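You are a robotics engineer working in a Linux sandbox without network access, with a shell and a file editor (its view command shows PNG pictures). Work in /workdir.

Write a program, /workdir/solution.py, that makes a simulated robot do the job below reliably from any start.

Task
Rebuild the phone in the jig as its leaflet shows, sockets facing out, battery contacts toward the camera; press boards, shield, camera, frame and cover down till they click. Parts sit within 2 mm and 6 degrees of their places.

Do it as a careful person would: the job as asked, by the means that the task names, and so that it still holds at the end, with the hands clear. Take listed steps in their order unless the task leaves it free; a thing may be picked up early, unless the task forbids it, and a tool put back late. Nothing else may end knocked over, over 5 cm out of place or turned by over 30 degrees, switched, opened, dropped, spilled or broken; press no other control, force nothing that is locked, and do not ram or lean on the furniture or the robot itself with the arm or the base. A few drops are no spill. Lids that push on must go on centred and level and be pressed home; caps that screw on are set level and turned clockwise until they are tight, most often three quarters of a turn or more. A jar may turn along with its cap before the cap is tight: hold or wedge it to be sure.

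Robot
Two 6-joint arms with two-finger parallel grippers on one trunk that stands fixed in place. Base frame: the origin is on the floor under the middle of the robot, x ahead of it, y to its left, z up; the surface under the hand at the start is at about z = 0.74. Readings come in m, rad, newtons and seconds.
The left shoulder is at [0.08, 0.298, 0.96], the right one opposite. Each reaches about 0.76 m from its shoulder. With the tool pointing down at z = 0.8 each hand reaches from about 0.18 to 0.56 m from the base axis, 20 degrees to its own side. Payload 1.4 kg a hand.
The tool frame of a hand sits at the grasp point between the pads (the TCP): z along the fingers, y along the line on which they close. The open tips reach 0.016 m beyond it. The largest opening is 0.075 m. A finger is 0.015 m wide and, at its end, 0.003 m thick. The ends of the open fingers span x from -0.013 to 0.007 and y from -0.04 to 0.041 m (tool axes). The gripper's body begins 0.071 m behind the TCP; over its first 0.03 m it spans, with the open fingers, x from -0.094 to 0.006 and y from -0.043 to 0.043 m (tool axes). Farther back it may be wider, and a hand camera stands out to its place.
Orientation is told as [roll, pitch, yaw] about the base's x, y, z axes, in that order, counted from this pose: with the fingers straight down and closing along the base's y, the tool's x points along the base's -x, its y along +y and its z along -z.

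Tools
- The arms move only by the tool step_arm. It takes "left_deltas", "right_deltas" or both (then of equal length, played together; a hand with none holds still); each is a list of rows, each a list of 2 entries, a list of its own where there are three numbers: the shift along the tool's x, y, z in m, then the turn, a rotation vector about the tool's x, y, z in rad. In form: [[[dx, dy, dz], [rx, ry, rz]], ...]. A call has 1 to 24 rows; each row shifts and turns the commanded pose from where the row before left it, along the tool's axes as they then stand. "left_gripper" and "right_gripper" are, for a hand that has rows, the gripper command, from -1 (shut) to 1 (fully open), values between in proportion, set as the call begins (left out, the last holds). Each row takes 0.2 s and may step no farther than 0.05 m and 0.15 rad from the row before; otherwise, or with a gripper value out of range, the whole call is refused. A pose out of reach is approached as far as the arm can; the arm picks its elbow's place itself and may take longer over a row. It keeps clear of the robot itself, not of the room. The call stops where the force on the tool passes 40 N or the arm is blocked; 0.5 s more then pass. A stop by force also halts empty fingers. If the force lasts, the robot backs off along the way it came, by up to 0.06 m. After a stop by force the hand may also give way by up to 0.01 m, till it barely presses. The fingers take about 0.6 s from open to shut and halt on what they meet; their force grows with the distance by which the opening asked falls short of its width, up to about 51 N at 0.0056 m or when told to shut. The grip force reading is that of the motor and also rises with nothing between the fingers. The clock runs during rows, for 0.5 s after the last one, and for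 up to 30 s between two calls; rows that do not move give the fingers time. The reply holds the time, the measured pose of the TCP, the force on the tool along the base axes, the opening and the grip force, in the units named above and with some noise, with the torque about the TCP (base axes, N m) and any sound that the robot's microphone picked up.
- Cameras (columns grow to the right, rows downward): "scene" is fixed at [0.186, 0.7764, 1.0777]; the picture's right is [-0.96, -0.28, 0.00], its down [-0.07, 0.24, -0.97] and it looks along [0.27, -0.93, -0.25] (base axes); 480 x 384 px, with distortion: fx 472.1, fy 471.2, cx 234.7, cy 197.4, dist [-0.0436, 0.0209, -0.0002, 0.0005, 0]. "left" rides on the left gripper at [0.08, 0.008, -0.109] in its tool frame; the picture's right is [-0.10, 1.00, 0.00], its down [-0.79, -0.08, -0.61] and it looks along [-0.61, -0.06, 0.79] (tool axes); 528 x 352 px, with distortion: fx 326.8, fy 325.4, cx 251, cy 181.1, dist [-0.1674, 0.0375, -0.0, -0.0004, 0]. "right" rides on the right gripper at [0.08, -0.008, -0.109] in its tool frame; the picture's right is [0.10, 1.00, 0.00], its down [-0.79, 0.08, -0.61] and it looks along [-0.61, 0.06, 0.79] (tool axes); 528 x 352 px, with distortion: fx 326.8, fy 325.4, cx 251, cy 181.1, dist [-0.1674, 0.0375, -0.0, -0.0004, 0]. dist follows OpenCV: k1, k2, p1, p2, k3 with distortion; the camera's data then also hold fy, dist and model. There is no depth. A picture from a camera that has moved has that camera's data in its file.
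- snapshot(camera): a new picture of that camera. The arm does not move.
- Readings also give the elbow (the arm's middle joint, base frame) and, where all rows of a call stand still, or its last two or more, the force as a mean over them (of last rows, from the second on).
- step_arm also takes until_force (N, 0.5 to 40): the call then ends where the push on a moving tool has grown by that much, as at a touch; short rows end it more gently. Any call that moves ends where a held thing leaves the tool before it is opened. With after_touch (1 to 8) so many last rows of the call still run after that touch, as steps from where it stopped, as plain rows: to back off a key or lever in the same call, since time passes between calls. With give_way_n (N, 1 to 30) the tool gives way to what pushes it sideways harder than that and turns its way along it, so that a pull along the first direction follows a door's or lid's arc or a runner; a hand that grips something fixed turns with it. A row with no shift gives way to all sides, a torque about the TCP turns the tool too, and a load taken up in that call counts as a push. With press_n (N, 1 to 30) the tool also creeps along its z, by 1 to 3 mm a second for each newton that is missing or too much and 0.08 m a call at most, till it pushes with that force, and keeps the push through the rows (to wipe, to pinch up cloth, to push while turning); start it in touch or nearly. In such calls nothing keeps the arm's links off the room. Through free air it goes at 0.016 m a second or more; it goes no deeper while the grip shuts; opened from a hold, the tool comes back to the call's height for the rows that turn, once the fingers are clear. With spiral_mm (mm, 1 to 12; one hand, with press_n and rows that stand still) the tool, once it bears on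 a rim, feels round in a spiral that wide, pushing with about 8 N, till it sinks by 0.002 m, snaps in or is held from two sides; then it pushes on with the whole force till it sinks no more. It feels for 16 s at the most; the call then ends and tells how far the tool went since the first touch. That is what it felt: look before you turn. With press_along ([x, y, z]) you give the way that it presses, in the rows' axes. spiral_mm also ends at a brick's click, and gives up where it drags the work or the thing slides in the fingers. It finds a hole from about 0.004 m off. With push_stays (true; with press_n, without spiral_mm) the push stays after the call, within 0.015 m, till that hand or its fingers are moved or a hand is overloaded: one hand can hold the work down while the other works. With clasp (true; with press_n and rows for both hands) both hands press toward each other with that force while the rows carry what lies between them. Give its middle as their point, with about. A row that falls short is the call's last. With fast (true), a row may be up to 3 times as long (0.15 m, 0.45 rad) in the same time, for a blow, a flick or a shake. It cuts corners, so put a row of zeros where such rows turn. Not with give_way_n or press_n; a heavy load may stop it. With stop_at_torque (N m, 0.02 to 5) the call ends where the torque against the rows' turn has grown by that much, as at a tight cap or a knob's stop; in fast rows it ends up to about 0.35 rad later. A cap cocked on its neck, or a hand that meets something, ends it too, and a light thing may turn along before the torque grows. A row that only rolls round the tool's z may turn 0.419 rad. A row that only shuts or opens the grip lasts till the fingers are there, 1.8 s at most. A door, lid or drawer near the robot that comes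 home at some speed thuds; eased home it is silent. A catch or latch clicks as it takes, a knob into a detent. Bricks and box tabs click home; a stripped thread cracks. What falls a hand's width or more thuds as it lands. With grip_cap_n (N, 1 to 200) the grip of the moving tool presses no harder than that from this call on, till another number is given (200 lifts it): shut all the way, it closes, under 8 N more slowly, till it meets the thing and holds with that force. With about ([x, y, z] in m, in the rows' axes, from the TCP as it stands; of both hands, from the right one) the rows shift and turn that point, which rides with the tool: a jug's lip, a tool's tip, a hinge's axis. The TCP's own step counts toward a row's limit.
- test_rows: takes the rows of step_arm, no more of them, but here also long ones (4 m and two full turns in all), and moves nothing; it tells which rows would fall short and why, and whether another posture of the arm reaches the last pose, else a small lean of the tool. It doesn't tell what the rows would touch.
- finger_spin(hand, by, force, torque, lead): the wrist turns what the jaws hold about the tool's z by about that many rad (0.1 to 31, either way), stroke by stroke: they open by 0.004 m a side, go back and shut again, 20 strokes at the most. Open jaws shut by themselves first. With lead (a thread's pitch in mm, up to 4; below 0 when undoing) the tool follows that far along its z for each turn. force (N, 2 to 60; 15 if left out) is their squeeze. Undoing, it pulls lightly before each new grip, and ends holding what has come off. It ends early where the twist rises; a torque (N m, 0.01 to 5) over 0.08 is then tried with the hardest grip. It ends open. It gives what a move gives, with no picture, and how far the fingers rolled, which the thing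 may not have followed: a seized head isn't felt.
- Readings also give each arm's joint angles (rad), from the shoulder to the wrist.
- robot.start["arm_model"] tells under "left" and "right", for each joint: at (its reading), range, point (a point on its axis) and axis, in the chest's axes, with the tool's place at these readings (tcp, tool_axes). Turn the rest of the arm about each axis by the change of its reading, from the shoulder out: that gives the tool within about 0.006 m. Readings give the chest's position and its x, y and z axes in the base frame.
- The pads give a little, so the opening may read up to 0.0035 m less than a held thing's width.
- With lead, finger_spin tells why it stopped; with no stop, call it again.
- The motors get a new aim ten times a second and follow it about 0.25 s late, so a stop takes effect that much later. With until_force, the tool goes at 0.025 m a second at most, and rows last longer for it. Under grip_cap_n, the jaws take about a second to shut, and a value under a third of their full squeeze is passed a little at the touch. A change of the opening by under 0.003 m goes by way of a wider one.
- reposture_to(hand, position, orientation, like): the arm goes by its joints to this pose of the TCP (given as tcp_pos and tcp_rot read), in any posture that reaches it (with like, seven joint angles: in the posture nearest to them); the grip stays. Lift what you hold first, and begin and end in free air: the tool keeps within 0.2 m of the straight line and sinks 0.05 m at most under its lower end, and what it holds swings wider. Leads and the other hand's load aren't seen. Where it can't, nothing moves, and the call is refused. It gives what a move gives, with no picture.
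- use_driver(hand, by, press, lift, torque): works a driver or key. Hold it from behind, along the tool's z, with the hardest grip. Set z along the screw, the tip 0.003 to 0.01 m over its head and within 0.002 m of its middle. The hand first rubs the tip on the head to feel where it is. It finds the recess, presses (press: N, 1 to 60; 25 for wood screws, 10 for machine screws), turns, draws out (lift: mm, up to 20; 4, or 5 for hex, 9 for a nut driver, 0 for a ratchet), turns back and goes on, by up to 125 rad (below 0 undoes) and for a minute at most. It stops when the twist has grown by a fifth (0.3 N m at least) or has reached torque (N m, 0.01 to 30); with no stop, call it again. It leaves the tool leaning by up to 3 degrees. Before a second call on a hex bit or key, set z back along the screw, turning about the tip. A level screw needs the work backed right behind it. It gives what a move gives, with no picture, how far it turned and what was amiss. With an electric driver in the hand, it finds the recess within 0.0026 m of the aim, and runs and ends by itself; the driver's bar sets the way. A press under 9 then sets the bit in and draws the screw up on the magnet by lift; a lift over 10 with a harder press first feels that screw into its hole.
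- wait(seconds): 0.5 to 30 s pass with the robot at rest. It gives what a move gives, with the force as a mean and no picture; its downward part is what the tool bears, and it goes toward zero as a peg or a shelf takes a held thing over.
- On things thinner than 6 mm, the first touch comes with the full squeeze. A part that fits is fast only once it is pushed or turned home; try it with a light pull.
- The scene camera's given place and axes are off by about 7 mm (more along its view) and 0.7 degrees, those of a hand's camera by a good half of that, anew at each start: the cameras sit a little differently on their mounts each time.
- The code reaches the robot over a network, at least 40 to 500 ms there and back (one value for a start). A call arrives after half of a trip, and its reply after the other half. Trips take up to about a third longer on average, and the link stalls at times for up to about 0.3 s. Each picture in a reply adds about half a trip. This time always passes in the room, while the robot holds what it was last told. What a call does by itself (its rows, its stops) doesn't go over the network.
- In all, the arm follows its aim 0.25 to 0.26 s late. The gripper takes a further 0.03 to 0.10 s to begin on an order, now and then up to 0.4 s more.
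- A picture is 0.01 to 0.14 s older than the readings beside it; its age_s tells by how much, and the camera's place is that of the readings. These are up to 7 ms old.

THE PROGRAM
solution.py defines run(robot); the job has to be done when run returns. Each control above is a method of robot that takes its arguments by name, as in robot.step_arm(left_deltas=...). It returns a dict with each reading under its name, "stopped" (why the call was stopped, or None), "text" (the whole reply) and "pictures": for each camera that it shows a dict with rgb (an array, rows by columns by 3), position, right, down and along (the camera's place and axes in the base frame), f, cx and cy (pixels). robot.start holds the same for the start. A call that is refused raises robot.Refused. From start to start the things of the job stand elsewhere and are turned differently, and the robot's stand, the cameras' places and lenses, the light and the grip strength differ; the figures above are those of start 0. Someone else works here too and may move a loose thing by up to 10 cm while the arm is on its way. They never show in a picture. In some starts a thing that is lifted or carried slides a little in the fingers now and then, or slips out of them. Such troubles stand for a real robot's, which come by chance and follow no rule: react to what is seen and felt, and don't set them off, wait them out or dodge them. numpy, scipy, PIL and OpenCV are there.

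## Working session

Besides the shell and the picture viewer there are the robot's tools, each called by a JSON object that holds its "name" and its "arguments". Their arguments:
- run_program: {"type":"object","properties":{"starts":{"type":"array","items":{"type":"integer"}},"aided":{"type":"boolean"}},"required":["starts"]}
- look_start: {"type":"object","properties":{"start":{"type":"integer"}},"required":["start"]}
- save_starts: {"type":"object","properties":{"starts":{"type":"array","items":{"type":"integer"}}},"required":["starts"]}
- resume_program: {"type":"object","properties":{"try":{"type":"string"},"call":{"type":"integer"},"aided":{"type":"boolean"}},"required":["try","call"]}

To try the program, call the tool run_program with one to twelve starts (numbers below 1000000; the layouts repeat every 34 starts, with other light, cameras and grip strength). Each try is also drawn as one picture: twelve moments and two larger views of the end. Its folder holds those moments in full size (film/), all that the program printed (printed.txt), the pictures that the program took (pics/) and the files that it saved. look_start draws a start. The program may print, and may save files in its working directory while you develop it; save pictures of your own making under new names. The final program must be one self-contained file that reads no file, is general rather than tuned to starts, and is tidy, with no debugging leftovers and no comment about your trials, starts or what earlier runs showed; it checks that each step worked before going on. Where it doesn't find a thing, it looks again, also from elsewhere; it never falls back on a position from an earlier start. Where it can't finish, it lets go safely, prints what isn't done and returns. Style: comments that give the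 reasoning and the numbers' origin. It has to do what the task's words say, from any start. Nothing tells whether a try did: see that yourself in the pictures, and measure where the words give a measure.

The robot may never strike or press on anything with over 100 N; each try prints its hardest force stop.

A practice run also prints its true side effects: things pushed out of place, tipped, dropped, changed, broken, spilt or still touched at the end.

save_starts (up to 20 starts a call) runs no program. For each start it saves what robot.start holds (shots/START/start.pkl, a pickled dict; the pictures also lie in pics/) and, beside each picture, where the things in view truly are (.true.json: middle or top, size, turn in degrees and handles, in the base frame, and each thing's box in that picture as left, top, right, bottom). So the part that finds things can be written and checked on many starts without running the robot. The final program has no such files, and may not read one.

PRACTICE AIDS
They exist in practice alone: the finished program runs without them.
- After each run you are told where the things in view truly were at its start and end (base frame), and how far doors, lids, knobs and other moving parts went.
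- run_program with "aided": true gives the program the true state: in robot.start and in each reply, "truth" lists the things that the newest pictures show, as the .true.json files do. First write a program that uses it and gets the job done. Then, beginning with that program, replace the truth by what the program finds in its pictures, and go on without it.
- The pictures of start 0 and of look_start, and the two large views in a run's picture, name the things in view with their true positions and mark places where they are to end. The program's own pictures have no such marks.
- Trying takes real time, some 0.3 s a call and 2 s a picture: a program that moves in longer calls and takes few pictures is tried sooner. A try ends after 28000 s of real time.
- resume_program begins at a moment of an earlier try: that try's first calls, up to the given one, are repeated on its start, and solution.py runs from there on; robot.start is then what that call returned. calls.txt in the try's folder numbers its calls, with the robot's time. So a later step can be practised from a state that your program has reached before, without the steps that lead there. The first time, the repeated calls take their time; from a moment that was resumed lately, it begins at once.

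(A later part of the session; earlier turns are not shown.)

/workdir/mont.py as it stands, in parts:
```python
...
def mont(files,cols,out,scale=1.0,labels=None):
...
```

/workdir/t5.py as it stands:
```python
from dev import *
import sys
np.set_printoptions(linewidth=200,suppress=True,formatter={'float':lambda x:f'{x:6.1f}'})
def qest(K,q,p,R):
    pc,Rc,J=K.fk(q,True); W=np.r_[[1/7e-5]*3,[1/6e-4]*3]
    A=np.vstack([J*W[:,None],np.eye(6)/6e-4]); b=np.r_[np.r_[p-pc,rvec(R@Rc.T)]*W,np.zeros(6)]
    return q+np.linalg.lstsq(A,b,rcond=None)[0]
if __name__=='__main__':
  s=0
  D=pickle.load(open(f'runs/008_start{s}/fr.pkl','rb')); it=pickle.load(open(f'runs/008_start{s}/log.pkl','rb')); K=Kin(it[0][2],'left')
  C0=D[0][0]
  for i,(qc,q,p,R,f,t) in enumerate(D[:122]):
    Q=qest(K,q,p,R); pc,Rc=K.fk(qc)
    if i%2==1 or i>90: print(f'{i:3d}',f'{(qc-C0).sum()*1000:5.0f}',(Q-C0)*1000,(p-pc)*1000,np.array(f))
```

```bash
cd /workdir; cat par.json | tail -c 1800 | tr '\n' ' '; echo; cat tools.py; cat ba.py; cat kin.py; cat dev.py; cat t24.py; cat mont.py; cat solution.py
```

```text
9742872943494, "v.R": 8.958730726703225, "v.w": 29.402679140772346, "v.h": 59.546097325618604, "v.cR": 4.0302977739151915, "v.cam.x": 0.12927618454573048, "v.cam.y": 46.51198671176336, "v.cam.w": 5.3468348155316425, "v.cam.h": 5.352971956795442, "v.fl.x": 11.16246844184612, "v.fl.y": 46.68397187678379, "v.fl.w": 1.806792727106442, "o.cover.x": 0.15457302753031638, "o.cover.y": 0.04006950092902994, "r.z": 7.447773345033611, "r.z1": 4.425562158230148, "r.t": 0.4190834983297011, "r.w": 29.551242969513194, "r.h": 59.7114995525766, "r.u.w": 28.171774086693432, "r.u.h": 58.276557017025745, "r.R": 8.792911683243206, "r.Ru": 7.265744490194908, "r.win.l": -25.568614660178554, "r.win.r": 15.877375513707689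, "r.win.n": -39.12153445658907, "r.win.f": 8.104613475312473, "r.cam.x": -0.3087825194810027, "r.cam.y": 46.37360168852101, "r.cam.w": 6.567303952211878, "r.cam.h": 6.024941369170307, "o.frame.x": 0.06595896478885108, "o.frame.y": 0.018675878655994564, "g.z": 5.25968249967126, "g.R": 5.671809614167043, "g.w": 84.77104419396994, "g.h": 99.91408646704717, "g.b.w": 15.088527424375492, "g.b.h": 11.990323131463148, "v.s.x": 13.862137569418298, "v.s.y": -48.209636635477025, "v.s.d": 2.214063216112002, "v.s.w": 5.432744230040231, "v.s.h": 0.30212551390934966, "r.dr": 0.9602397060643381, "r.d0.x": -21.873484994267383, "r.d0.y": 49.96669311634358, "r.d1.x": -21.896845306468812, "r.d1.y": 14.279975726143576, "r.d2.x": 21.179125187972403, "r.d2.y": 30.054230496088365, "r.d3.x": 21.153395398198654, "r.d3.y": 14.216403074487475, "r.d4.x": 20.050763151901602, "r.d4.y": -42.29942149681944, "r.d5.x": -0.46537749463129374, "r.d5.y": -53.21773795483103, "r.s.x": 13.640671851679146, "r.s.y": -47.98698239923116, "r.s.d": 2.2173362327603465, "r.s.w": 5.320760801989446, "r.s.h": 0.3034323884574599 }
import pickle,glob,json
from vis import *
from mont import mont
def load(run,cam=None):
    it=pickle.load(open(f'runs/{run}/log.pkl','rb')); out=[]; last=it[0][2]
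    for n,kw,r in it:
        if 'left_tcp_pos' in r: last=r
        if n=='snapshot':
            for c,p in r['pictures'].items():
                if cam in (None,c):
                    P=Picture(p); P.cam=c; P.reading=last; P.truth={t['name']:t for t in r.get('truth',[])}; P.run=run; out.append(P)
    return out
def truth_pose(t,z=None):
    c=np.array(t['centre'])*1000
    return pose([c[0],c[1],t['foot_top_z'][0]*1000 if z is None else z],yaw=t['yaw'])
def ortho(P,Tco,x0,x1,y0,y1,z,res=8,grid=5):
    xs=np.arange(x0,x1,1/res); ys=np.arange(y1,y0,-1/res)
    X,Y=np.meshgrid(xs,ys); pts=np.stack([X,Y,np.full_like(X,z)],-1)
    uv=P.project(apply(Tco,pts)); im=P.sample(uv); im[~P.inside(uv)]=0
    im=np.clip(im,0,255)
    im=(255*(im/255)**0.7).astype(np.uint8)[...,::-1].copy()
    if grid:
        for x in np.arange(np.ceil(x0/grid)*grid,x1,grid):
            u=int(round((x-x0)*res))
            for y in np.arange(np.ceil(y0/grid)*grid,y1,grid):
                v=int(round((y1-y)*res)); cv2.drawMarker(im,(u,v),(0,0,255),0,5,1)
            if x%(2*grid)==0: cv2.putText(im,f'{x:.0f}',(u-8,im.shape[0]-4),0,0.45,(255,0,255),1)
        for y in np.arange(np.ceil(y0/grid/2)*2*grid,y1,2*grid):
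            cv2.putText(im,f'{y:.0f}',(2,int(round((y1-y)*res))+4),0,0.45,(255,0,255),1)
    return im

def build(name,rows): return Body(name,[block(*r) for r in rows])
def overlay(P,placed,E=None,scale=2,res=None):
    im=np.clip(P.rgb,0,255); im=(255*(im/255)**0.8).astype(np.uint8)[...,::-1]
    im=cv2.resize(im,None,fx=scale,fy=scale,interpolation=cv2.INTER_CUBIC)
    if E is None: E=Edges(P,placed,range(len(placed)),3)
    if len(E.uv):
      pl,w=E.peaks()
      for uv,n,p,ww in zip(E.uv,E.normal,pl,w):
        k=np.argmax(ww*np.exp(-p**2/2)); good=ww[k]>0.2 and abs(p[k])<1
        a=(P.pixels(uv)+0.5)*scale-0.5
        cv2.circle(im,tuple((a*16).astype(int)),16,(0,255,0) if good else (0,0,255),-1,cv2.LINE_AA,4)
    return cv2.rotate(im,cv2.ROTATE_180)
def render(P,placed):
    h,w=P.rgb.shape[:2]; X,Y=np.meshgrid(np.arange(w),np.arange(h))
    K=np.array([[P.scale[0],0,P.centre[0]],[0,P.scale[1],P.centre[1]],[0,0,1]])
    uv=cv2.undistortPointsIter(np.stack([X,Y],-1).reshape(-1,1,2).astype(float),K,np.array(P.dist,float),None,None,(1,30,0)).reshape(h,w,2)*P.f
    return cast(P,placed,uv)
def jac(P,pts,normal):
    # d(normal . uv)/d(point in camera)
    z=pts[:,2]; g=np.c_[normal/z[:,None],-(normal*pts[:,:2]).sum(1)/z**2]*P.f
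    return g
def simple_fit(P,bodies,Tco,sig,reaches=(10,5,3),others=[]):
    """fit one common pose"""
    T0=Tco.copy()
    for R in reaches:
        placed=[(b,Tco@b.pose) for b in bodies]+others
        E=Edges(P,placed,range(len(bodies)),R)
        if len(E.uv)<5: return Tco,0
        pl,w=E.peaks(); w=w*E.weight[:,None]
        loc=apply(inverse(Tco),E.points)
        if R>4:
            g=np.arange(-R,R+1.); S=np.stack(np.meshgrid(g,g),-1).reshape(-1,2)
            d=E.normal@S.T
            sc=(w[:,:,None]*np.exp(-0.5*((pl[:,:,None]-d[:,None])/1.5)**2)).max(1).sum(0)
            s=S[sc.argmax()]; c=E.points.mean(0)
            Tco=pose(np.r_[s*c[2]/P.f,0])@Tco
        for s in ([3,2.5,2,1.5,1.2,1,1] if R>4 else [1.2,1,0.8,0.7,0.7]):
            pts=apply(Tco,loc); d=((P.project(pts)-E.uv)*E.normal).sum(1)
            r=pl-d[:,None]; ww=w/(1+(r/s)**2)**2; k=ww.argmax(1); I=np.arange(len(k)); r=r[I,k]; ww=ww[I,k]
            g=jac(P,pts,E.normal)@Tco[:3,:3]; J=np.c_[g,np.cross(loc,g)]
            e=to_twist(inverse(T0)@Tco); W=1/np.array(sig)**2
            x=np.linalg.solve(J.T@(J*ww[:,None])/s**2+np.diag(W),J.T@(ww*r)/s**2-W*e)
            Tco=Tco@from_twist(x)
    return Tco,(ww.sum()/E.weight.sum())
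def search(P,bodies,T,sig,span=30,step=12):
    best=[]
    for dx in np.arange(-span,span+1,step):
        for dy in np.arange(-span,span+1,step):
            T1=pose([dx,dy,0])@T
            best.append(simple_fit(P,bodies,T1,sig,(14,8,4))[::-1])
    s,T=max(best,key=lambda a:a[0])
    return simple_fit(P,bodies,T,sig,(8,5,3,3))
"""multi-view calibration of parametric models"""
from tools import *
import os, functools
import vis
class Par:
    def __init__(s,file):
        s.file=file; s.v=json.load(open(file)) if os.path.exists(file) else {}; s.init={}; s.sig={}; s.used=None
    def __call__(s,name,val,sig=1.0):
        s.init[name]=val; s.sig[name]=sig
        if sig==0: s.v[name]=val; return val
        if s.used is not None: s.used.add(name)
        return s.v.setdefault(name,val)
    def save(s): json.dump(s.v,open(s.file,'w'),indent=0)
    def show(s,pre=''): print(' '.join(f'{k}={v:.2f}' for k,v in s.v.items() if k.startswith(pre) and k in s.init and s.sig[k]))
class View:
    """groups: list of [T_cam_group, sig6 or None, [(model, offset or callable)], traced]"""
    def __init__(s,P,groups): s.P=P; s.groups=groups; s.T0=[g[0].copy() for g in groups]
    def placed(s,B):
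        pl=[];gi=[];tr=[]
        for k,g in enumerate(s.groups):
            for n,off in g[2]:
                if g[3]: tr.append(len(pl))
                pl.append((B[n],g[0]@off)); gi.append(k)
        return pl,gi,tr
def bodies(models,par,names):
    return {n:Body(n,models[n](par)) for n in names}
def bundle(views,models,par,reaches=(4,3,3),free=True,quiet=False,scale=0.7):
    names=sorted({n for v in views for g in v.groups for n,_ in g[2]})
    for R in reaches:
        B={};D={}; allp=[]
        for n in names:
            par.used=set(); B[n]=Body(n,models[n](par)); used=sorted(par.used); par.used=None; D[n]={}
            if free:
              for k in used:
                if callable(free) and not free(k): continue
                par.v[k]+=0.01; e=np.concatenate([s.edges for s in models[n](par)]); par.v[k]-=0.01
                if e.shape!=B[n].edges.shape: continue
                D[n][k]=(e-B[n].edges)/0.01
                if k not in allp: allp.append(k)
        npar=len(allp); idx={k:i for i,k in enumerate(allp)}
        data=[]
        for v in views:
            pl,gi,tr=v.placed(B); E=Edges(v.P,pl,tr,R,spacing=3.0)
            if len(E.uv)<5: data.append(None); continue
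            pk,w=E.peaks(); w=w*E.weight[:,None]
            g=jac(v.P,E.points,E.normal); Jp=np.zeros((len(g),npar)); Jv=np.zeros((len(g),6*len(v.groups)))
            for b in tr:
                m=E.body==b; body,at=pl[b]; gl=g[m]@at[:3,:3]; a=E.along[m,None]
                for k,d in D[body.name].items():
                    Jp[m,idx[k]]=((d[E.edge[m],0]*(1-a)+d[E.edge[m],1]*a)*gl).sum(1)
                T=v.groups[gi[b]][0]; loc=apply(inverse(T),E.points[m]); gl=g[m]@T[:3,:3]
                Jv[m,6*gi[b]:6*gi[b]+6]=np.c_[gl,np.cross(loc,gl)]
            W=np.concatenate([1/np.array(gr[1] if gr[1] is not None else [1e-4]*6)**2 for gr in v.groups])
            e=np.concatenate([to_twist(inverse(T0)@gr[0]) for T0,gr in zip(v.T0,v.groups)])
            data.append([pk,w,Jp,Jv,W,e,np.zeros(len(W)),E.weight.sum()])
        xp=np.zeros(npar); Wp=np.array([1/par.sig[k]**2 for k in allp]); ep=np.array([par.v[k]-par.init[k] for k in allp])
        for s in np.linspace(R*0.6,scale,6):
            H=np.diag(Wp); b=-Wp*ep; keep=[]
            for d in data:
                if d is None: keep.append(None); continue
                pk,w,Jp,Jv,W,e,xv,tot=d
                r=pk-(Jp@xp+Jv@xv)[:,None]; ww=w/(1+(r/s)**2)**2; k=ww.argmax(1); I=np.arange(len(k)); y=pk[I,k]; ww=ww[I,k]
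                q=ww.sum()/tot; rms=np.sqrt((ww*r[I,k]**2).sum()/max(ww.sum(),1e-9)); ww=ww/s**2
                A=Jv.T@(Jv*ww[:,None])+np.diag(W); C=Jp.T@(Jv*ww[:,None]); bv=Jv.T@(ww*y)-W*e; Ai=np.linalg.inv(A)
                H=H+Jp.T@(Jp*ww[:,None])-C@Ai@C.T; b=b+Jp.T@(ww*y)-C@Ai@bv; keep.append((Ai,C,bv,q,rms))
            if npar: xp=np.linalg.solve(H,b)
            for d,k in zip(data,keep):
                if d is not None: d[6]=k[0]@(k[2]-k[1].T@xp)
        for k,i in idx.items(): par.v[k]+=xp[i]
        for v,d,k in zip(views,data,keep):
            v.q=0 if d is None else k[3]; v.rms=0 if d is None else k[4]
            if d is None: continue
            for j,g in enumerate(v.groups): g[0]=g[0]@from_twist(d[6][6*j:6*j+6])
        if not quiet: print('R',R,'q %.3f rms %.3f'%(np.mean([v.q for v in views]),np.mean([v.rms for v in views])))
    if npar: par.sd=dict(zip(allp,np.sqrt(np.diag(np.linalg.inv(H)))))
    return bodies(models,par,names)
def gam(im,g=0.6): return (255*(np.clip(im,0,255)/255)**g).astype(np.uint8)[...,::-1].copy()
def zoom(P,placed,centre,half,scale,traced=None,mode='pdr',g=0.6):
    """crop round a camera-frame point: picture, dots, render (rotated 180)"""
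    c=P.project(np.array(centre,float)); hx,hy=half
    X,Y=np.meshgrid(np.arange(hx,-hx,-1/scale),np.arange(hy,-hy,-1/scale)); uv=np.stack([X,Y],-1)+c
    im=gam(P.sample(uv),g); out=[]
    if 'p' in mode: out.append(im.copy())
    if 'd' in mode:
        E=Edges(P,placed,range(len(placed)) if traced is None else traced,3,spacing=2.0); d=im.copy()
        if len(E.uv):
            pl,w=E.peaks()
            for u,p,ww in zip(E.uv,pl,w):
                k=np.argmax(ww*np.exp(-p**2/2)); good=ww[k]>0.2 and abs(p[k])<0.7
                a=(np.array(half)-(u-c))*scale
                cv2.circle(d,tuple((a*16).astype(int)),18,(0,255,0) if good else (0,0,255),-1,cv2.LINE_AA,4)
        out.append(d)
    if 'r' in mode: out.append(gam(cv2.GaussianBlur(cast(P,placed,uv)[1][...,:3].astype(np.float32),(0,0),0.5*scale),g))
    return np.hstack(out)
def tool_in_cam(P):
    from dev import rpy
    r=P.reading; return inverse(P.pose)@pose(1000*np.array(r[P.cam+'_tcp_pos']),rpy(r[P.cam+'_tcp_rot']))
import numpy as np, pickle
from scipy.spatial.transform import Rotation as Rot
R0=np.diag([-1.,1,-1])
def rv(v): return Rot.from_rotvec(v).as_matrix()
def ori(yaw,tilt): return rv([0,0,yaw])@rv([0,-tilt,0])@R0
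class Kin:
    def __init__(s,st,h):
        m=st['arm_model'][h]; I=[0,1,3,4,5,6]
        s.q0=np.array(m['at'])[I]; s.rng=np.array(m['range'])[I]
        c=np.array(st['chest position'])
        s.pt=np.array(m['point'])[I]+c; s.ax=np.array(m['axis'])[I]; s.ax/=np.linalg.norm(s.ax,axis=1)[:,None]
        s.p0=np.array(m['tcp'])+c; s.R0=np.array(m['tool_axes']).T
    def fk(s,q,jac=False):
        R=np.eye(3);t=np.zeros(3);P=[];A=[]
        for i in range(6):
            P.append(R@s.pt[i]+t);A.append(R@s.ax[i])
            Ri=rv(s.ax[i]*(q[i]-s.q0[i])); t=R@(s.pt[i]-Ri@s.pt[i])+t; R=R@Ri
        p=R@s.p0+t; Rt=R@s.R0
        if not jac: return p,Rt
        A=np.array(A);J=np.vstack([np.cross(A,p-np.array(P)).T,A.T])
        return p,Rt,J
    def ik(s,p,R,q=None):
        q=np.array(s.q0 if q is None else q,float)
        for i in range(60):
            pc,Rc,J=s.fk(q,True)
            e=np.r_[p-pc,0.2*Rot.from_matrix(R@Rc.T).as_rotvec()]
            J[3:]*=0.2
            if np.linalg.norm(e)<1e-5: break
            d=np.linalg.solve(J.T@J+1e-5*np.eye(6),J.T@e); d*=min(1,0.3/np.abs(d).max())
            q=np.clip(q+d,s.rng[:,0],s.rng[:,1])
        return q,np.linalg.norm(e)
import numpy as np, time, pickle
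from kin import *
def rpy(r): return Rot.from_euler('xyz',r).as_matrix()@R0
def rvec(R): return Rot.from_matrix(R).as_rotvec()
class Log:
    def __init__(s,robot): s.robot=robot; s.items=[('start',{},robot.start)]; s.start=robot.start; s.Refused=robot.Refused
    def __getattr__(s,n):
        def f(**kw):
            r=getattr(s.robot,n)(**kw); s.items.append((n,kw,r)); return r
        return f
    def save(s): pickle.dump(s.items,open('log.pkl','wb'))
class Arm:
    def __init__(s,robot,h,st=None):
        s.robot=robot; s.h=h; s.k=Kin(st or robot.start,h); s.upd(robot.start); s.cp,s.cR=s.p.copy(),s.R.copy()
        P=(st or robot.start)['pictures'][h]; s0=st or robot.start
        Rc=np.array([P['right'],P['down'],P['along']]).T; Rt=rpy(s0[h+'_tcp_rot'])
        s.camR=Rt.T@Rc; s.camp=Rt.T@(P['position']-np.array(s0[h+'_tcp_pos']))
    def upd(s,r):
        s.r=r; s.p=np.array(r[s.h+'_tcp_pos']); s.R=rpy(r[s.h+'_tcp_rot']); s.q=np.array(r[s.h+'_joint angles'])[[0,1,3,4,5,6]]
    def path(s,poses,**kw):
        rows=[]
        for p,R in poses:
            rows.append([[float(x) for x in s.cR.T@(p-s.cp)],[float(x) for x in rvec(s.cR.T@R)]]); s.cp,s.cR=np.array(p),R
        for i in range(0,len(rows),24):
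            r=s.robot.step_arm(**{s.h+'_deltas':rows[i:i+24]},**kw); s.upd(r)
        return r
    def line(s,p,R,step=0.04):
        p=np.array(p); v=rvec(s.cR.T@R)
        n=int(max(1,np.ceil(np.linalg.norm(p-s.cp)/step),np.ceil(np.linalg.norm(v)/0.14)))
        return [(s.cp+(p-s.cp)*i/n,s.cR@rv(v*i/n)) for i in range(1,n+1)]
    def go(s,p,R,step=0.04,quiet=False,**kw):
        r=s.path(s.line(p,R,step),**kw)
        if not quiet: print('go',s.h,np.round(p,4),'err',np.round((s.p-p)*1000,1),np.round(np.degrees(rvec(s.R@R.T)),2),r['stopped'],r[s.h+'_force'],r['t'],s.extra())
        return r
    def extra(s): return [l for l in s.r['text'].split('\n') if not l.startswith(('t:','left_','right_','chest','left joints','right joints'))]
    def goq(s,p,R,zmin=0.8):
        q1,e=s.k.ik(np.array(p),R); q0,_=s.k.ik(s.cp,s.cR,s.q)
        if e>5e-4 or q1[2]<0.45: print('unreachable',p,e,q1); return None
        for n in range(1,80):
            P=[s.k.fk(q0+(q1-q0)*i/n) for i in range(n+1)]
            if all(np.linalg.norm(a[0]-b[0])<0.04 and np.linalg.norm(rvec(a[1].T@b[1]))<0.135 for a,b in zip(P,P[1:])): break
        P=[(a+[0,0,max(0,min(zmin,p[2])-a[2])],ortho(b)) for a,b in P[1:]]
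        r=s.path(P)
        print('goq',s.h,np.round(p,4),'err',np.round((s.p-p)*1000,1),np.round(np.degrees(rvec(s.R@R.T)),2),r['stopped'],r[s.h+'_force'],r['t'],s.extra())
        return r
    def view_pose(s,target,yaw,tilt,dist,v=-0.2,u=0):
        R=ori(np.radians(yaw),np.radians(tilt)); d=np.array([u,v,1.]); d/=np.linalg.norm(d)
        return np.array(target)-dist*(R@s.camR@d)-R@s.camp,R
    def snap(s): return s.robot.snapshot(camera=s.h)
def ortho(R): return Rot.from_matrix(R).as_matrix()
from m_all import *
from kin import Kin,ori
WB={'logic':((-46,39.5),(0,9),(13,14.6)),'shield':((34,56),(-11,23.6),(0,0)),'buzzer':((40,-14),(17,46.5),(0,0)),'ear':((-56,-14),(-17.5,46.5),(0,0)),'camera':((-8,-14),(0,46),(0,0)),'speaker':((22,-60),(14,-48),(0,0)),'port':((-42,-60),(-10.5,-48),(0,0))}
GB={'frame':((-46,27),(0,0),(0,0)),'cover':((46,25),(0,0),(0,0)),'battery':((0,-76),(-4.5,-15.5),(0,0))}
LAY={}
for k in range(34):
    T={t['name']:t for f in glob.glob(f'shots/{k}/pics/*.true.json') for t in json.load(open(f))['things']}
    if not all(n in T for n in['white parts board','grey parts board','stripped grey chassis']): print(k,'missing',len(T)); continue
    st=pickle.load(open(f'shots/{k}/start.pkl','rb')); K={h:Kin(st,h) for h in('left','right')}
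    C=truth_pose(T['stripped grey chassis']); W=truth_pose(T['white parts board'],754); G=truth_pose(T['grey parts board'],754); LAY[k]=(C,W,G)
    def ok(h,T,g,yaw,tilt):
        R=ori(np.radians(yaw_of(T)+90+yaw),np.radians(tilt)); p=apply(T,[*g,3])/1000-R@[.0065,0,.014]
        b=np.array([.06,.3 if h=='left' else -.3]); az=np.arctan2(*(p[:2]-b)[::-1])
        R=turn(0.04*np.array([np.sin(az),-np.cos(az),0]))@R
        q,e=K[h].ik(p+0.005*np.array([np.cos(az),np.sin(az),0]),R,K[h].q0)
        return e<2e-4 and q[2]>0.45 and (q>K[h].rng[:,0]+.06).all() and (q<K[h].rng[:,1]-.06).all()
    line=f'{k:2d} {C[0,3]:.0f},{C[1,3]:4.0f} '
    for n,(o,pl,g) in {**WB,**GB}.items():
        S=(W if n in WB else G)@pose([*o,0],yaw=90*(n=='battery')); D=C@pose([*pl,4]); best=[]
        for h in K:
            for yaw in ([0] if n in('frame','cover') else [-60,-30,0,30,60] if n=='buzzer' else [0,-90,90]):
                for t in range(0,56,5):
                    if ok(h,D,g,yaw,t) and ok(h,S,g,yaw,t): best.append((t,h[0].upper(),yaw)); break
        best.sort(); line+=f'{n[:3]} '+(f'{best[0][1]}{best[0][2] or ""}/{best[0][0]}' if best else '--').ljust(8)
    print(line,flush=True)
pickle.dump(LAY,open('layouts.pkl','wb'))
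import sys,cv2,numpy as np
def mont(files,cols,out,scale=1.0,labels=None):
    ims=[cv2.imread(f) if isinstance(f,str) else f for f in files]
    ims=[cv2.resize(i,None,fx=scale,fy=scale,interpolation=cv2.INTER_CUBIC if scale>1 else cv2.INTER_AREA) if scale!=1 else i for i in ims]
    h=max(i.shape[0] for i in ims); w=max(i.shape[1] for i in ims)
    rows=(len(ims)+cols-1)//cols
    M=np.zeros((rows*h,cols*w,3),np.uint8)
    for k,i in enumerate(ims):
        r,c=divmod(k,cols); M[r*h:r*h+i.shape[0],c*w:c*w+i.shape[1]]=i
        l=labels[k] if labels else (files[k].split('/')[-1] if isinstance(files[k],str) else str(k))
        cv2.putText(M,str(l),(c*w+3,r*h+14),0,0.45,(0,255,255),1)
    cv2.imwrite(out,M)
if __name__=='__main__':
    mont(sys.argv[4:],int(sys.argv[2]),sys.argv[1],float(sys.argv[3]))
import sys; sys.path.insert(0,'/workdir')
from dev import *
from t5 import qest
def run(robot):
    L=Arm(robot,'left');Rr=Arm(robot,'right')
    Rr.goq([0.2,-0.45,0.95],ori(0,0))
    p0=np.array([0.54,0.05,0.83]); R0=ori(0,0.6)
    L.goq(p0,R0)
    qc,_=L.k.ik(L.cp,L.cR,L.q); rng=np.random.default_rng(0); D=[]
    def cq(qs): L.path([(lambda a:(a[0],ortho(a[1])))(L.k.fk(q))for q in qs])
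    for mode,(alpha,rows) in enumerate([(0.5,1),(0.5,3),(0.5,8),(0.3,3)]):
      lag=np.array([[-3,-13,-8,-6,-5,-6],[3,13,8,6,5,6]])*1e-3; N=[]
      for trial in range(6):
        tgt=p0+rng.uniform(-3e-3,3e-3,3)
        for it in range(16):
            q=qest(L.k,L.q,L.p,L.R); J=L.k.fk(q,True)[2]; e=tgt-L.p
            if np.abs(e).max()<2.5e-4: break
            er=rvec(R0@L.R.T); dq=np.zeros(6)
            if np.abs(er).max()>0.015: dq=np.linalg.solve(J,np.r_[e,er])
            else: dq[:3]=np.linalg.solve(J[:3,:3],e)
            act=np.abs(dq)*np.linalg.norm(J[:3],axis=0).clip(.1)>1.2e-4; s=(dq>0).astype(int); I=np.arange(6)
            new=np.where(act,q+dq+lag[s,I],q+np.clip(qc-q,lag[0]*.6,lag[1]*.6))
            cq([qc+(new-qc)*(k+1)/rows for k in range(rows)]); qc=new
            q2=qest(L.k,L.q,L.p,L.R)
            lag[s,I]+=alpha*act*np.clip(q+dq-q2,-.006,.006)
            D.append((mode,trial,e,q,dq*act,qc.copy(),q2,L.r['left_force'],tgt-L.p))
        N.append(it)
      print(mode,N,lag*1000,L.r['t'])
    pickle.dump(D,open('fr.pkl','wb'))
```

View /workdir/start0/pics/000_scene.png

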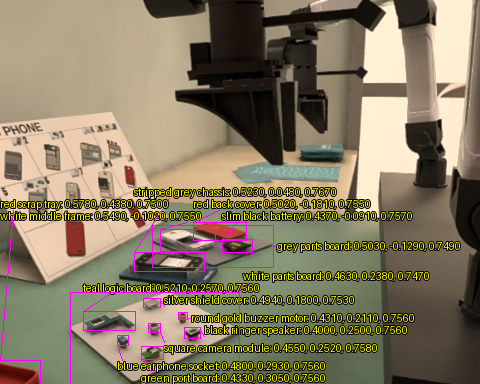

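```bash
cd /workdir; ls runs runs/007_start30 runs/007_start30/pics | head -100; ls v; ls shots/0 shots/0/*
```

```text
runs:
002_start1
004_start0
005_start0
006_start0
007_start28
007_start30
008_start0
008_start5
009_start0
009_start5
010_start0

runs/007_start30:
calls.txt
film
film.png
log.pkl
pics
printed.txt
solution.py

runs/007_start30/pics:
000_left.json
000_left.png
000_right.json
000_right.png
000_scene.json
000_scene.png
003_right.json
003_right.png
006_right.json
006_right.png
008_right.json
008_right.png
010_right.json
010_right.png
013_right.json
013_right.png
015_right.json
015_right.png
017_right.json
017_right.png
021_right.json
021_right.png
024_right.json
024_right.png
026_right.json
026_right.png
028_right.json
028_right.png
031_right.json
031_right.png
033_right.json
033_right.png
035_right.json
035_right.png
039_right.json
039_right.png
041_right.json
041_right.png
044_right.json
044_right.png
046_right.json
046_right.png
048_right.json
048_right.png
051_right.json
051_right.png
053_right.json
053_right.png
055_right.json
055_right.png
058_right.json
058_right.png
062_right.json
062_right.png
064_right.json
064_right.png
069_right.json
069_right.png
072_right.json
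072_right.png
076_right.json
076_right.png
079_right.json
079_right.png
083_right.json
083_right.png
087_right.json
087_right.png
090_right.json
090_right.png
094_right.json
094_right.png
a.png
b.png
shots/0/start.pkl

shots/0:
pics
start.pkl

shots/0/pics:
000_left.json
000_left.png
000_left.true.json
000_right.json
000_right.png
000_right.true.json
000_scene.json
000_scene.png
000_scene.true.json
```

```bash
cd /workdir; python3 -c "
import cv2,glob
from mont import mont
f=sorted(glob.glob('runs/007_start30/pics/*_right.png'))
ims=[cv2.rotate(cv2.imread(x),cv2.ROTATE_180) for x in f[0:36:3]]
mont(ims,3,'v/a.png',labels=[x[-13:] for x in f[0:36:3]])
"; cat runs/007_start30/solution.py; ls runs/004_start0/pics runs/005_start0/pics runs/006_start0/pics | grep png | tr '\n' ' '
```

```text
import sys; sys.path.insert(0,'/workdir')
from dev import *
def run(robot):
    robot=Log(robot)
    L=Arm(robot,'left');Rr=Arm(robot,'right')
    T={t['name']:t for t in robot.start['truth']}
    L.goq([0.2,0.45,0.95],ori(0,0))
    Rr.goq([0.35,-0.25,0.92],ori(0,0)); r=Rr.snap()
    T.update({t['name']:t for t in r['truth']})
    a=np.radians(T['grey parts board']['yaw']+90)
    for n in ['white middle frame','red back cover','slim black battery','stripped grey chassis']:
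      tg=np.array(T[n]['centre'])
      if 'chassis' in n:
          if tg[1]>-0.05: continue
          a=0
      for yaw,tilt,dist,v in [(0,45,0.12,-0.3),(0,25,0.14,-0.3),(0,5,0.17,-0.25),(50,20,0.15,-0.25),(90,40,0.11,-0.35),(90,10,0.16,-0.3),(120,-15,0.19,-0.2),(-90,-15,0.19,-0.2),(-80,35,0.12,-0.35)]:
        p,R=Rr.view_pose(tg,yaw+np.degrees(a),tilt,dist,v)
        p[2]=max(p[2],tg[2]+0.045)
        if Rr.goq(p,R,0.83) is not None: Rr.snap()
    Rr.goq([0.35,-0.25,0.92],ori(0,0))
    # fingers
    for g in [1,0.3,-0.5,-1]:
        Rr.go(Rr.cp,Rr.cR,right_gripper=g); robot.wait(seconds=0.5); Rr.snap()
    for yaw,tilt in [(0,0),(-90,0),(-45,0),(60,0)]:
      L.goq([0.36,0.08,0.85],ori(np.radians(yaw),np.radians(tilt)))
      p,R=Rr.view_pose(L.p+[0,0,0.01],90,45,0.24,-0.1)
      if Rr.goq(p,R,0.83) is not None: Rr.snap()
    robot.save()
000_left.png 000_right.png 000_scene.png 002_right.png 004_right.png 007_right.png 009_right.png 011_right.png 013_right.png 015_right.png 018_right.png 021_left.png 000_left.png 000_right.png 000_scene.png 053_left.png 056_left.png 059_left.png 062_left.png 064_left.png 066_left.png 068_left.png 071_left.png 073_left.png 076_left.png 078_left.png 082_left.png 084_left.png 000_left.png 000_right.png 000_scene.png 004_left.png 006_left.png 008_left.png 010_left.png 013_left.png 015_left.png 017_left.png 021_left.png 023_left.png 026_left.png 029_left.png 031_left.png 034_left.png 036_left.png 038_left.png 041_left.png 043_left.png 046_left.png 048_left.png 050_left.png 053_left.png 055_left.png 058_left.png 060_left.png 062_left.png 065_left.png 067_left.png 
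```

View /workdir/v/a.png

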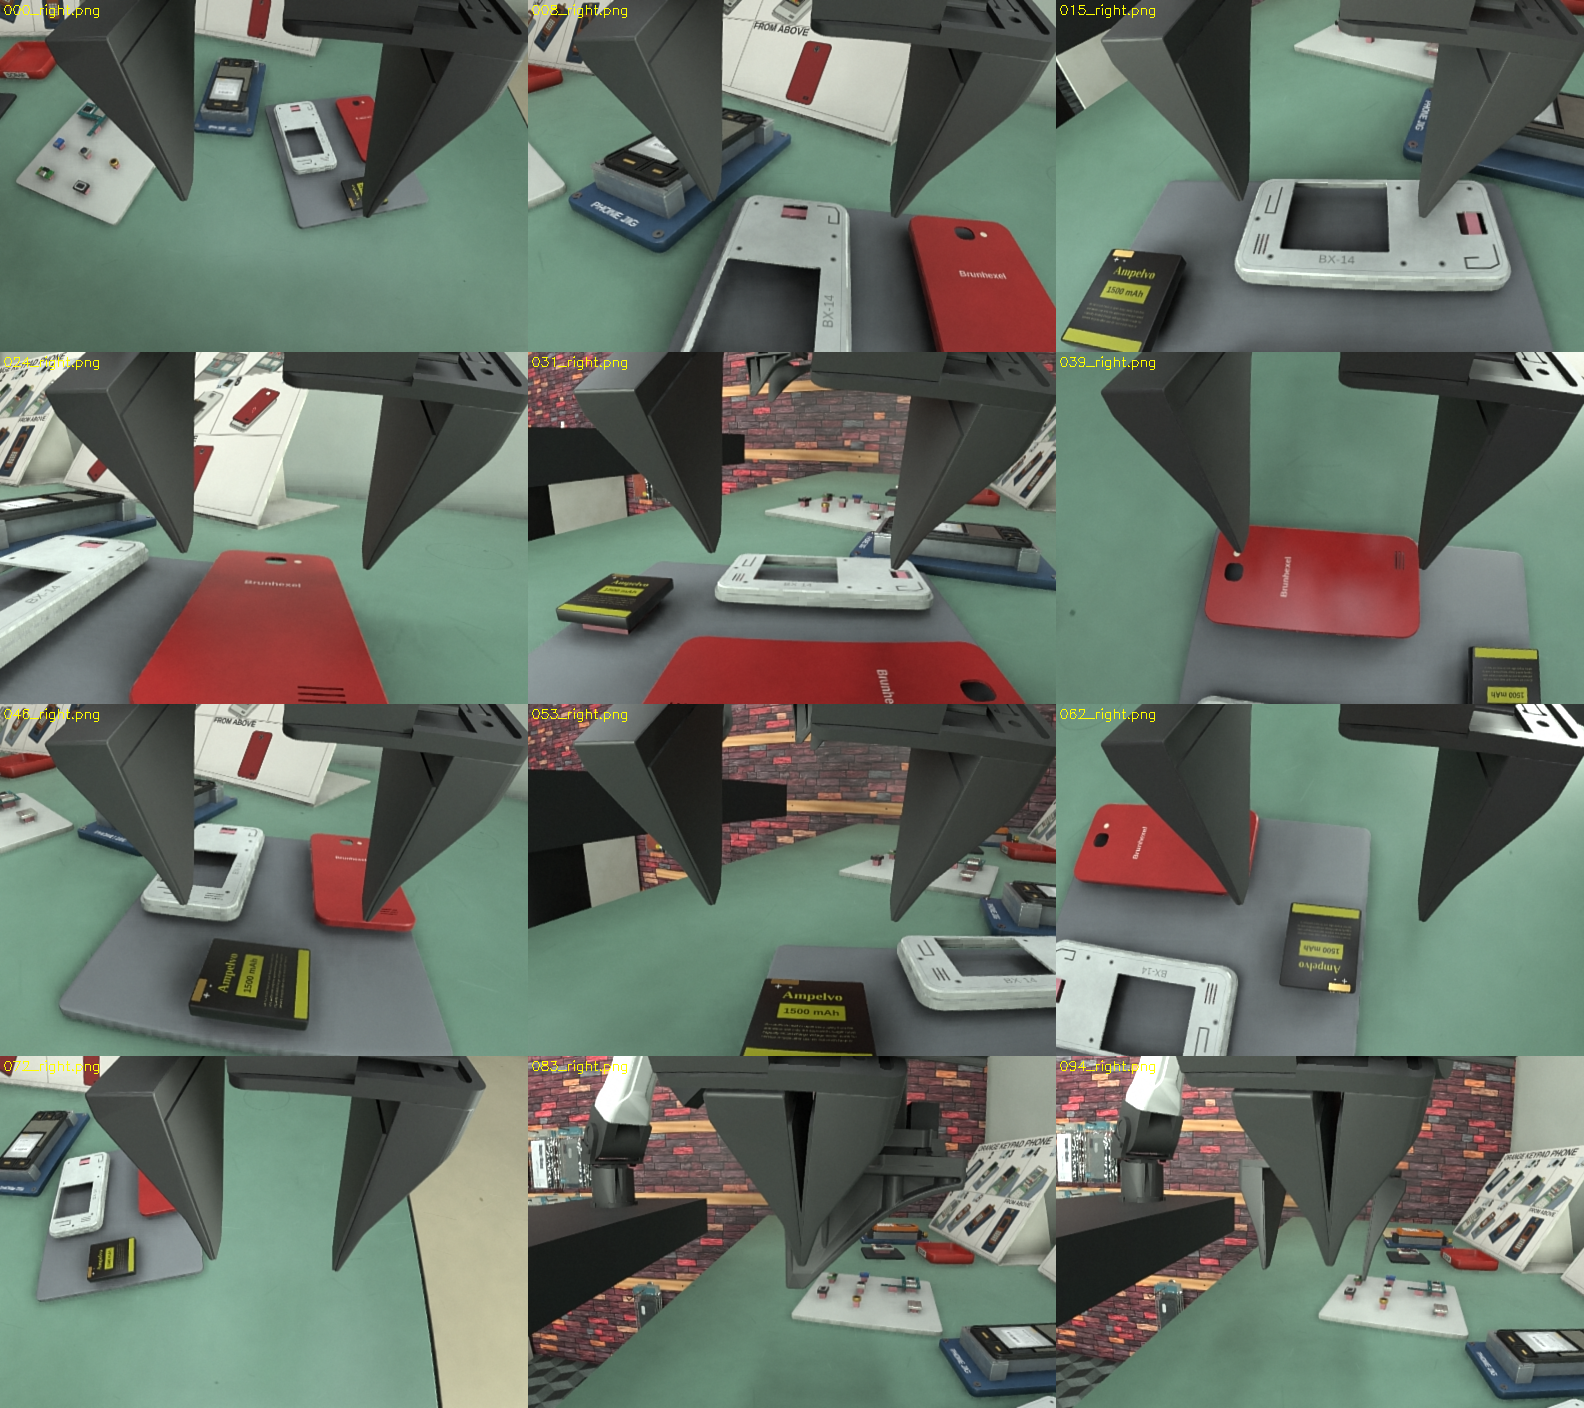

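```bash
cd /workdir; python3 -c "
import cv2,glob
from mont import mont
f=sorted(glob.glob('runs/006_start0/pics/*_left.png'))
ims=[cv2.rotate(cv2.imread(x),cv2.ROTATE_180) for x in f[1:31:3]]
f2=sorted(glob.glob('runs/005_start0/pics/*_left.png'))
ims+=[cv2.rotate(cv2.imread(x),cv2.ROTATE_180) for x in f2[1:3]]
mont(ims,3,'v/a.png',labels=[x[-13:] for x in f[1:31:3]+f2[1:3]])
"; ls -la runs/004_start0 runs/004_start0/pics
```

```text
runs/004_start0:
total 916
drwxr-xr-x  4 agent agent   4096 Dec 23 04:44 .
drwxr-xr-x 13 agent agent   4096 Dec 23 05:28 ..
-rw-r--r--  1 agent agent    340 Jan  1  1970 calls.txt
drwxr-xr-x  2 agent agent   4096 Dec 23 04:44 film
-rw-r--r--  1 agent agent 904555 Jan  1  1970 film.png
drwxr-xr-x  2 agent agent   4096 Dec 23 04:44 pics
-rw-r--r--  1 agent agent   4926 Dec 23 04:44 printed.txt
-rw-r--r--  1 agent agent   1943 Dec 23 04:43 solution.py

runs/004_start0/pics:
total 3296
drwxr-xr-x 2 agent agent   4096 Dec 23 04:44 .
drwxr-xr-x 4 agent agent   4096 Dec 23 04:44 ..
-rw-r--r-- 1 agent agent    276 Jan  1  1970 000_left.json
-rw-r--r-- 1 agent agent 266736 Jan  1  1970 000_left.png
-rw-r--r-- 1 agent agent    277 Jan  1  1970 000_right.json
-rw-r--r-- 1 agent agent 268210 Jan  1  1970 000_right.png
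-rw-r--r-- 1 agent agent    276 Jan  1  1970 000_scene.json
-rw-r--r-- 1 agent agent 228636 Jan  1  1970 000_scene.png
-rw-r--r-- 1 agent agent    275 Jan  1  1970 002_right.json
-rw-r--r-- 1 agent agent 286998 Jan  1  1970 002_right.png
-rw-r--r-- 1 agent agent    276 Jan  1  1970 004_right.json
-rw-r--r-- 1 agent agent 282515 Jan  1  1970 004_right.png
-rw-r--r-- 1 agent agent    274 Jan  1  1970 007_right.json
-rw-r--r-- 1 agent agent 281443 Jan  1  1970 007_right.png
-rw-r--r-- 1 agent agent    276 Jan  1  1970 009_right.json
-rw-r--r-- 1 agent agent 283331 Jan  1  1970 009_right.png
-rw-r--r-- 1 agent agent    276 Jan  1  1970 011_right.json
-rw-r--r-- 1 agent agent 282307 Jan  1  1970 011_right.png
-rw-r--r-- 1 agent agent    275 Jan  1  1970 013_right.json
-rw-r--r-- 1 agent agent 283004 Jan  1  1970 013_right.png
-rw-r--r-- 1 agent agent    277 Jan  1  1970 015_right.json
-rw-r--r-- 1 agent agent 283368 Jan  1  1970 015_right.png
-rw-r--r-- 1 agent agent    275 Jan  1  1970 018_right.json
-rw-r--r-- 1 agent agent 282692 Jan  1  1970 018_right.png
-rw-r--r-- 1 agent agent    274 Jan  1  1970 021_left.json
-rw-r--r-- 1 agent agent 260372 Jan  1  1970 021_left.png
```

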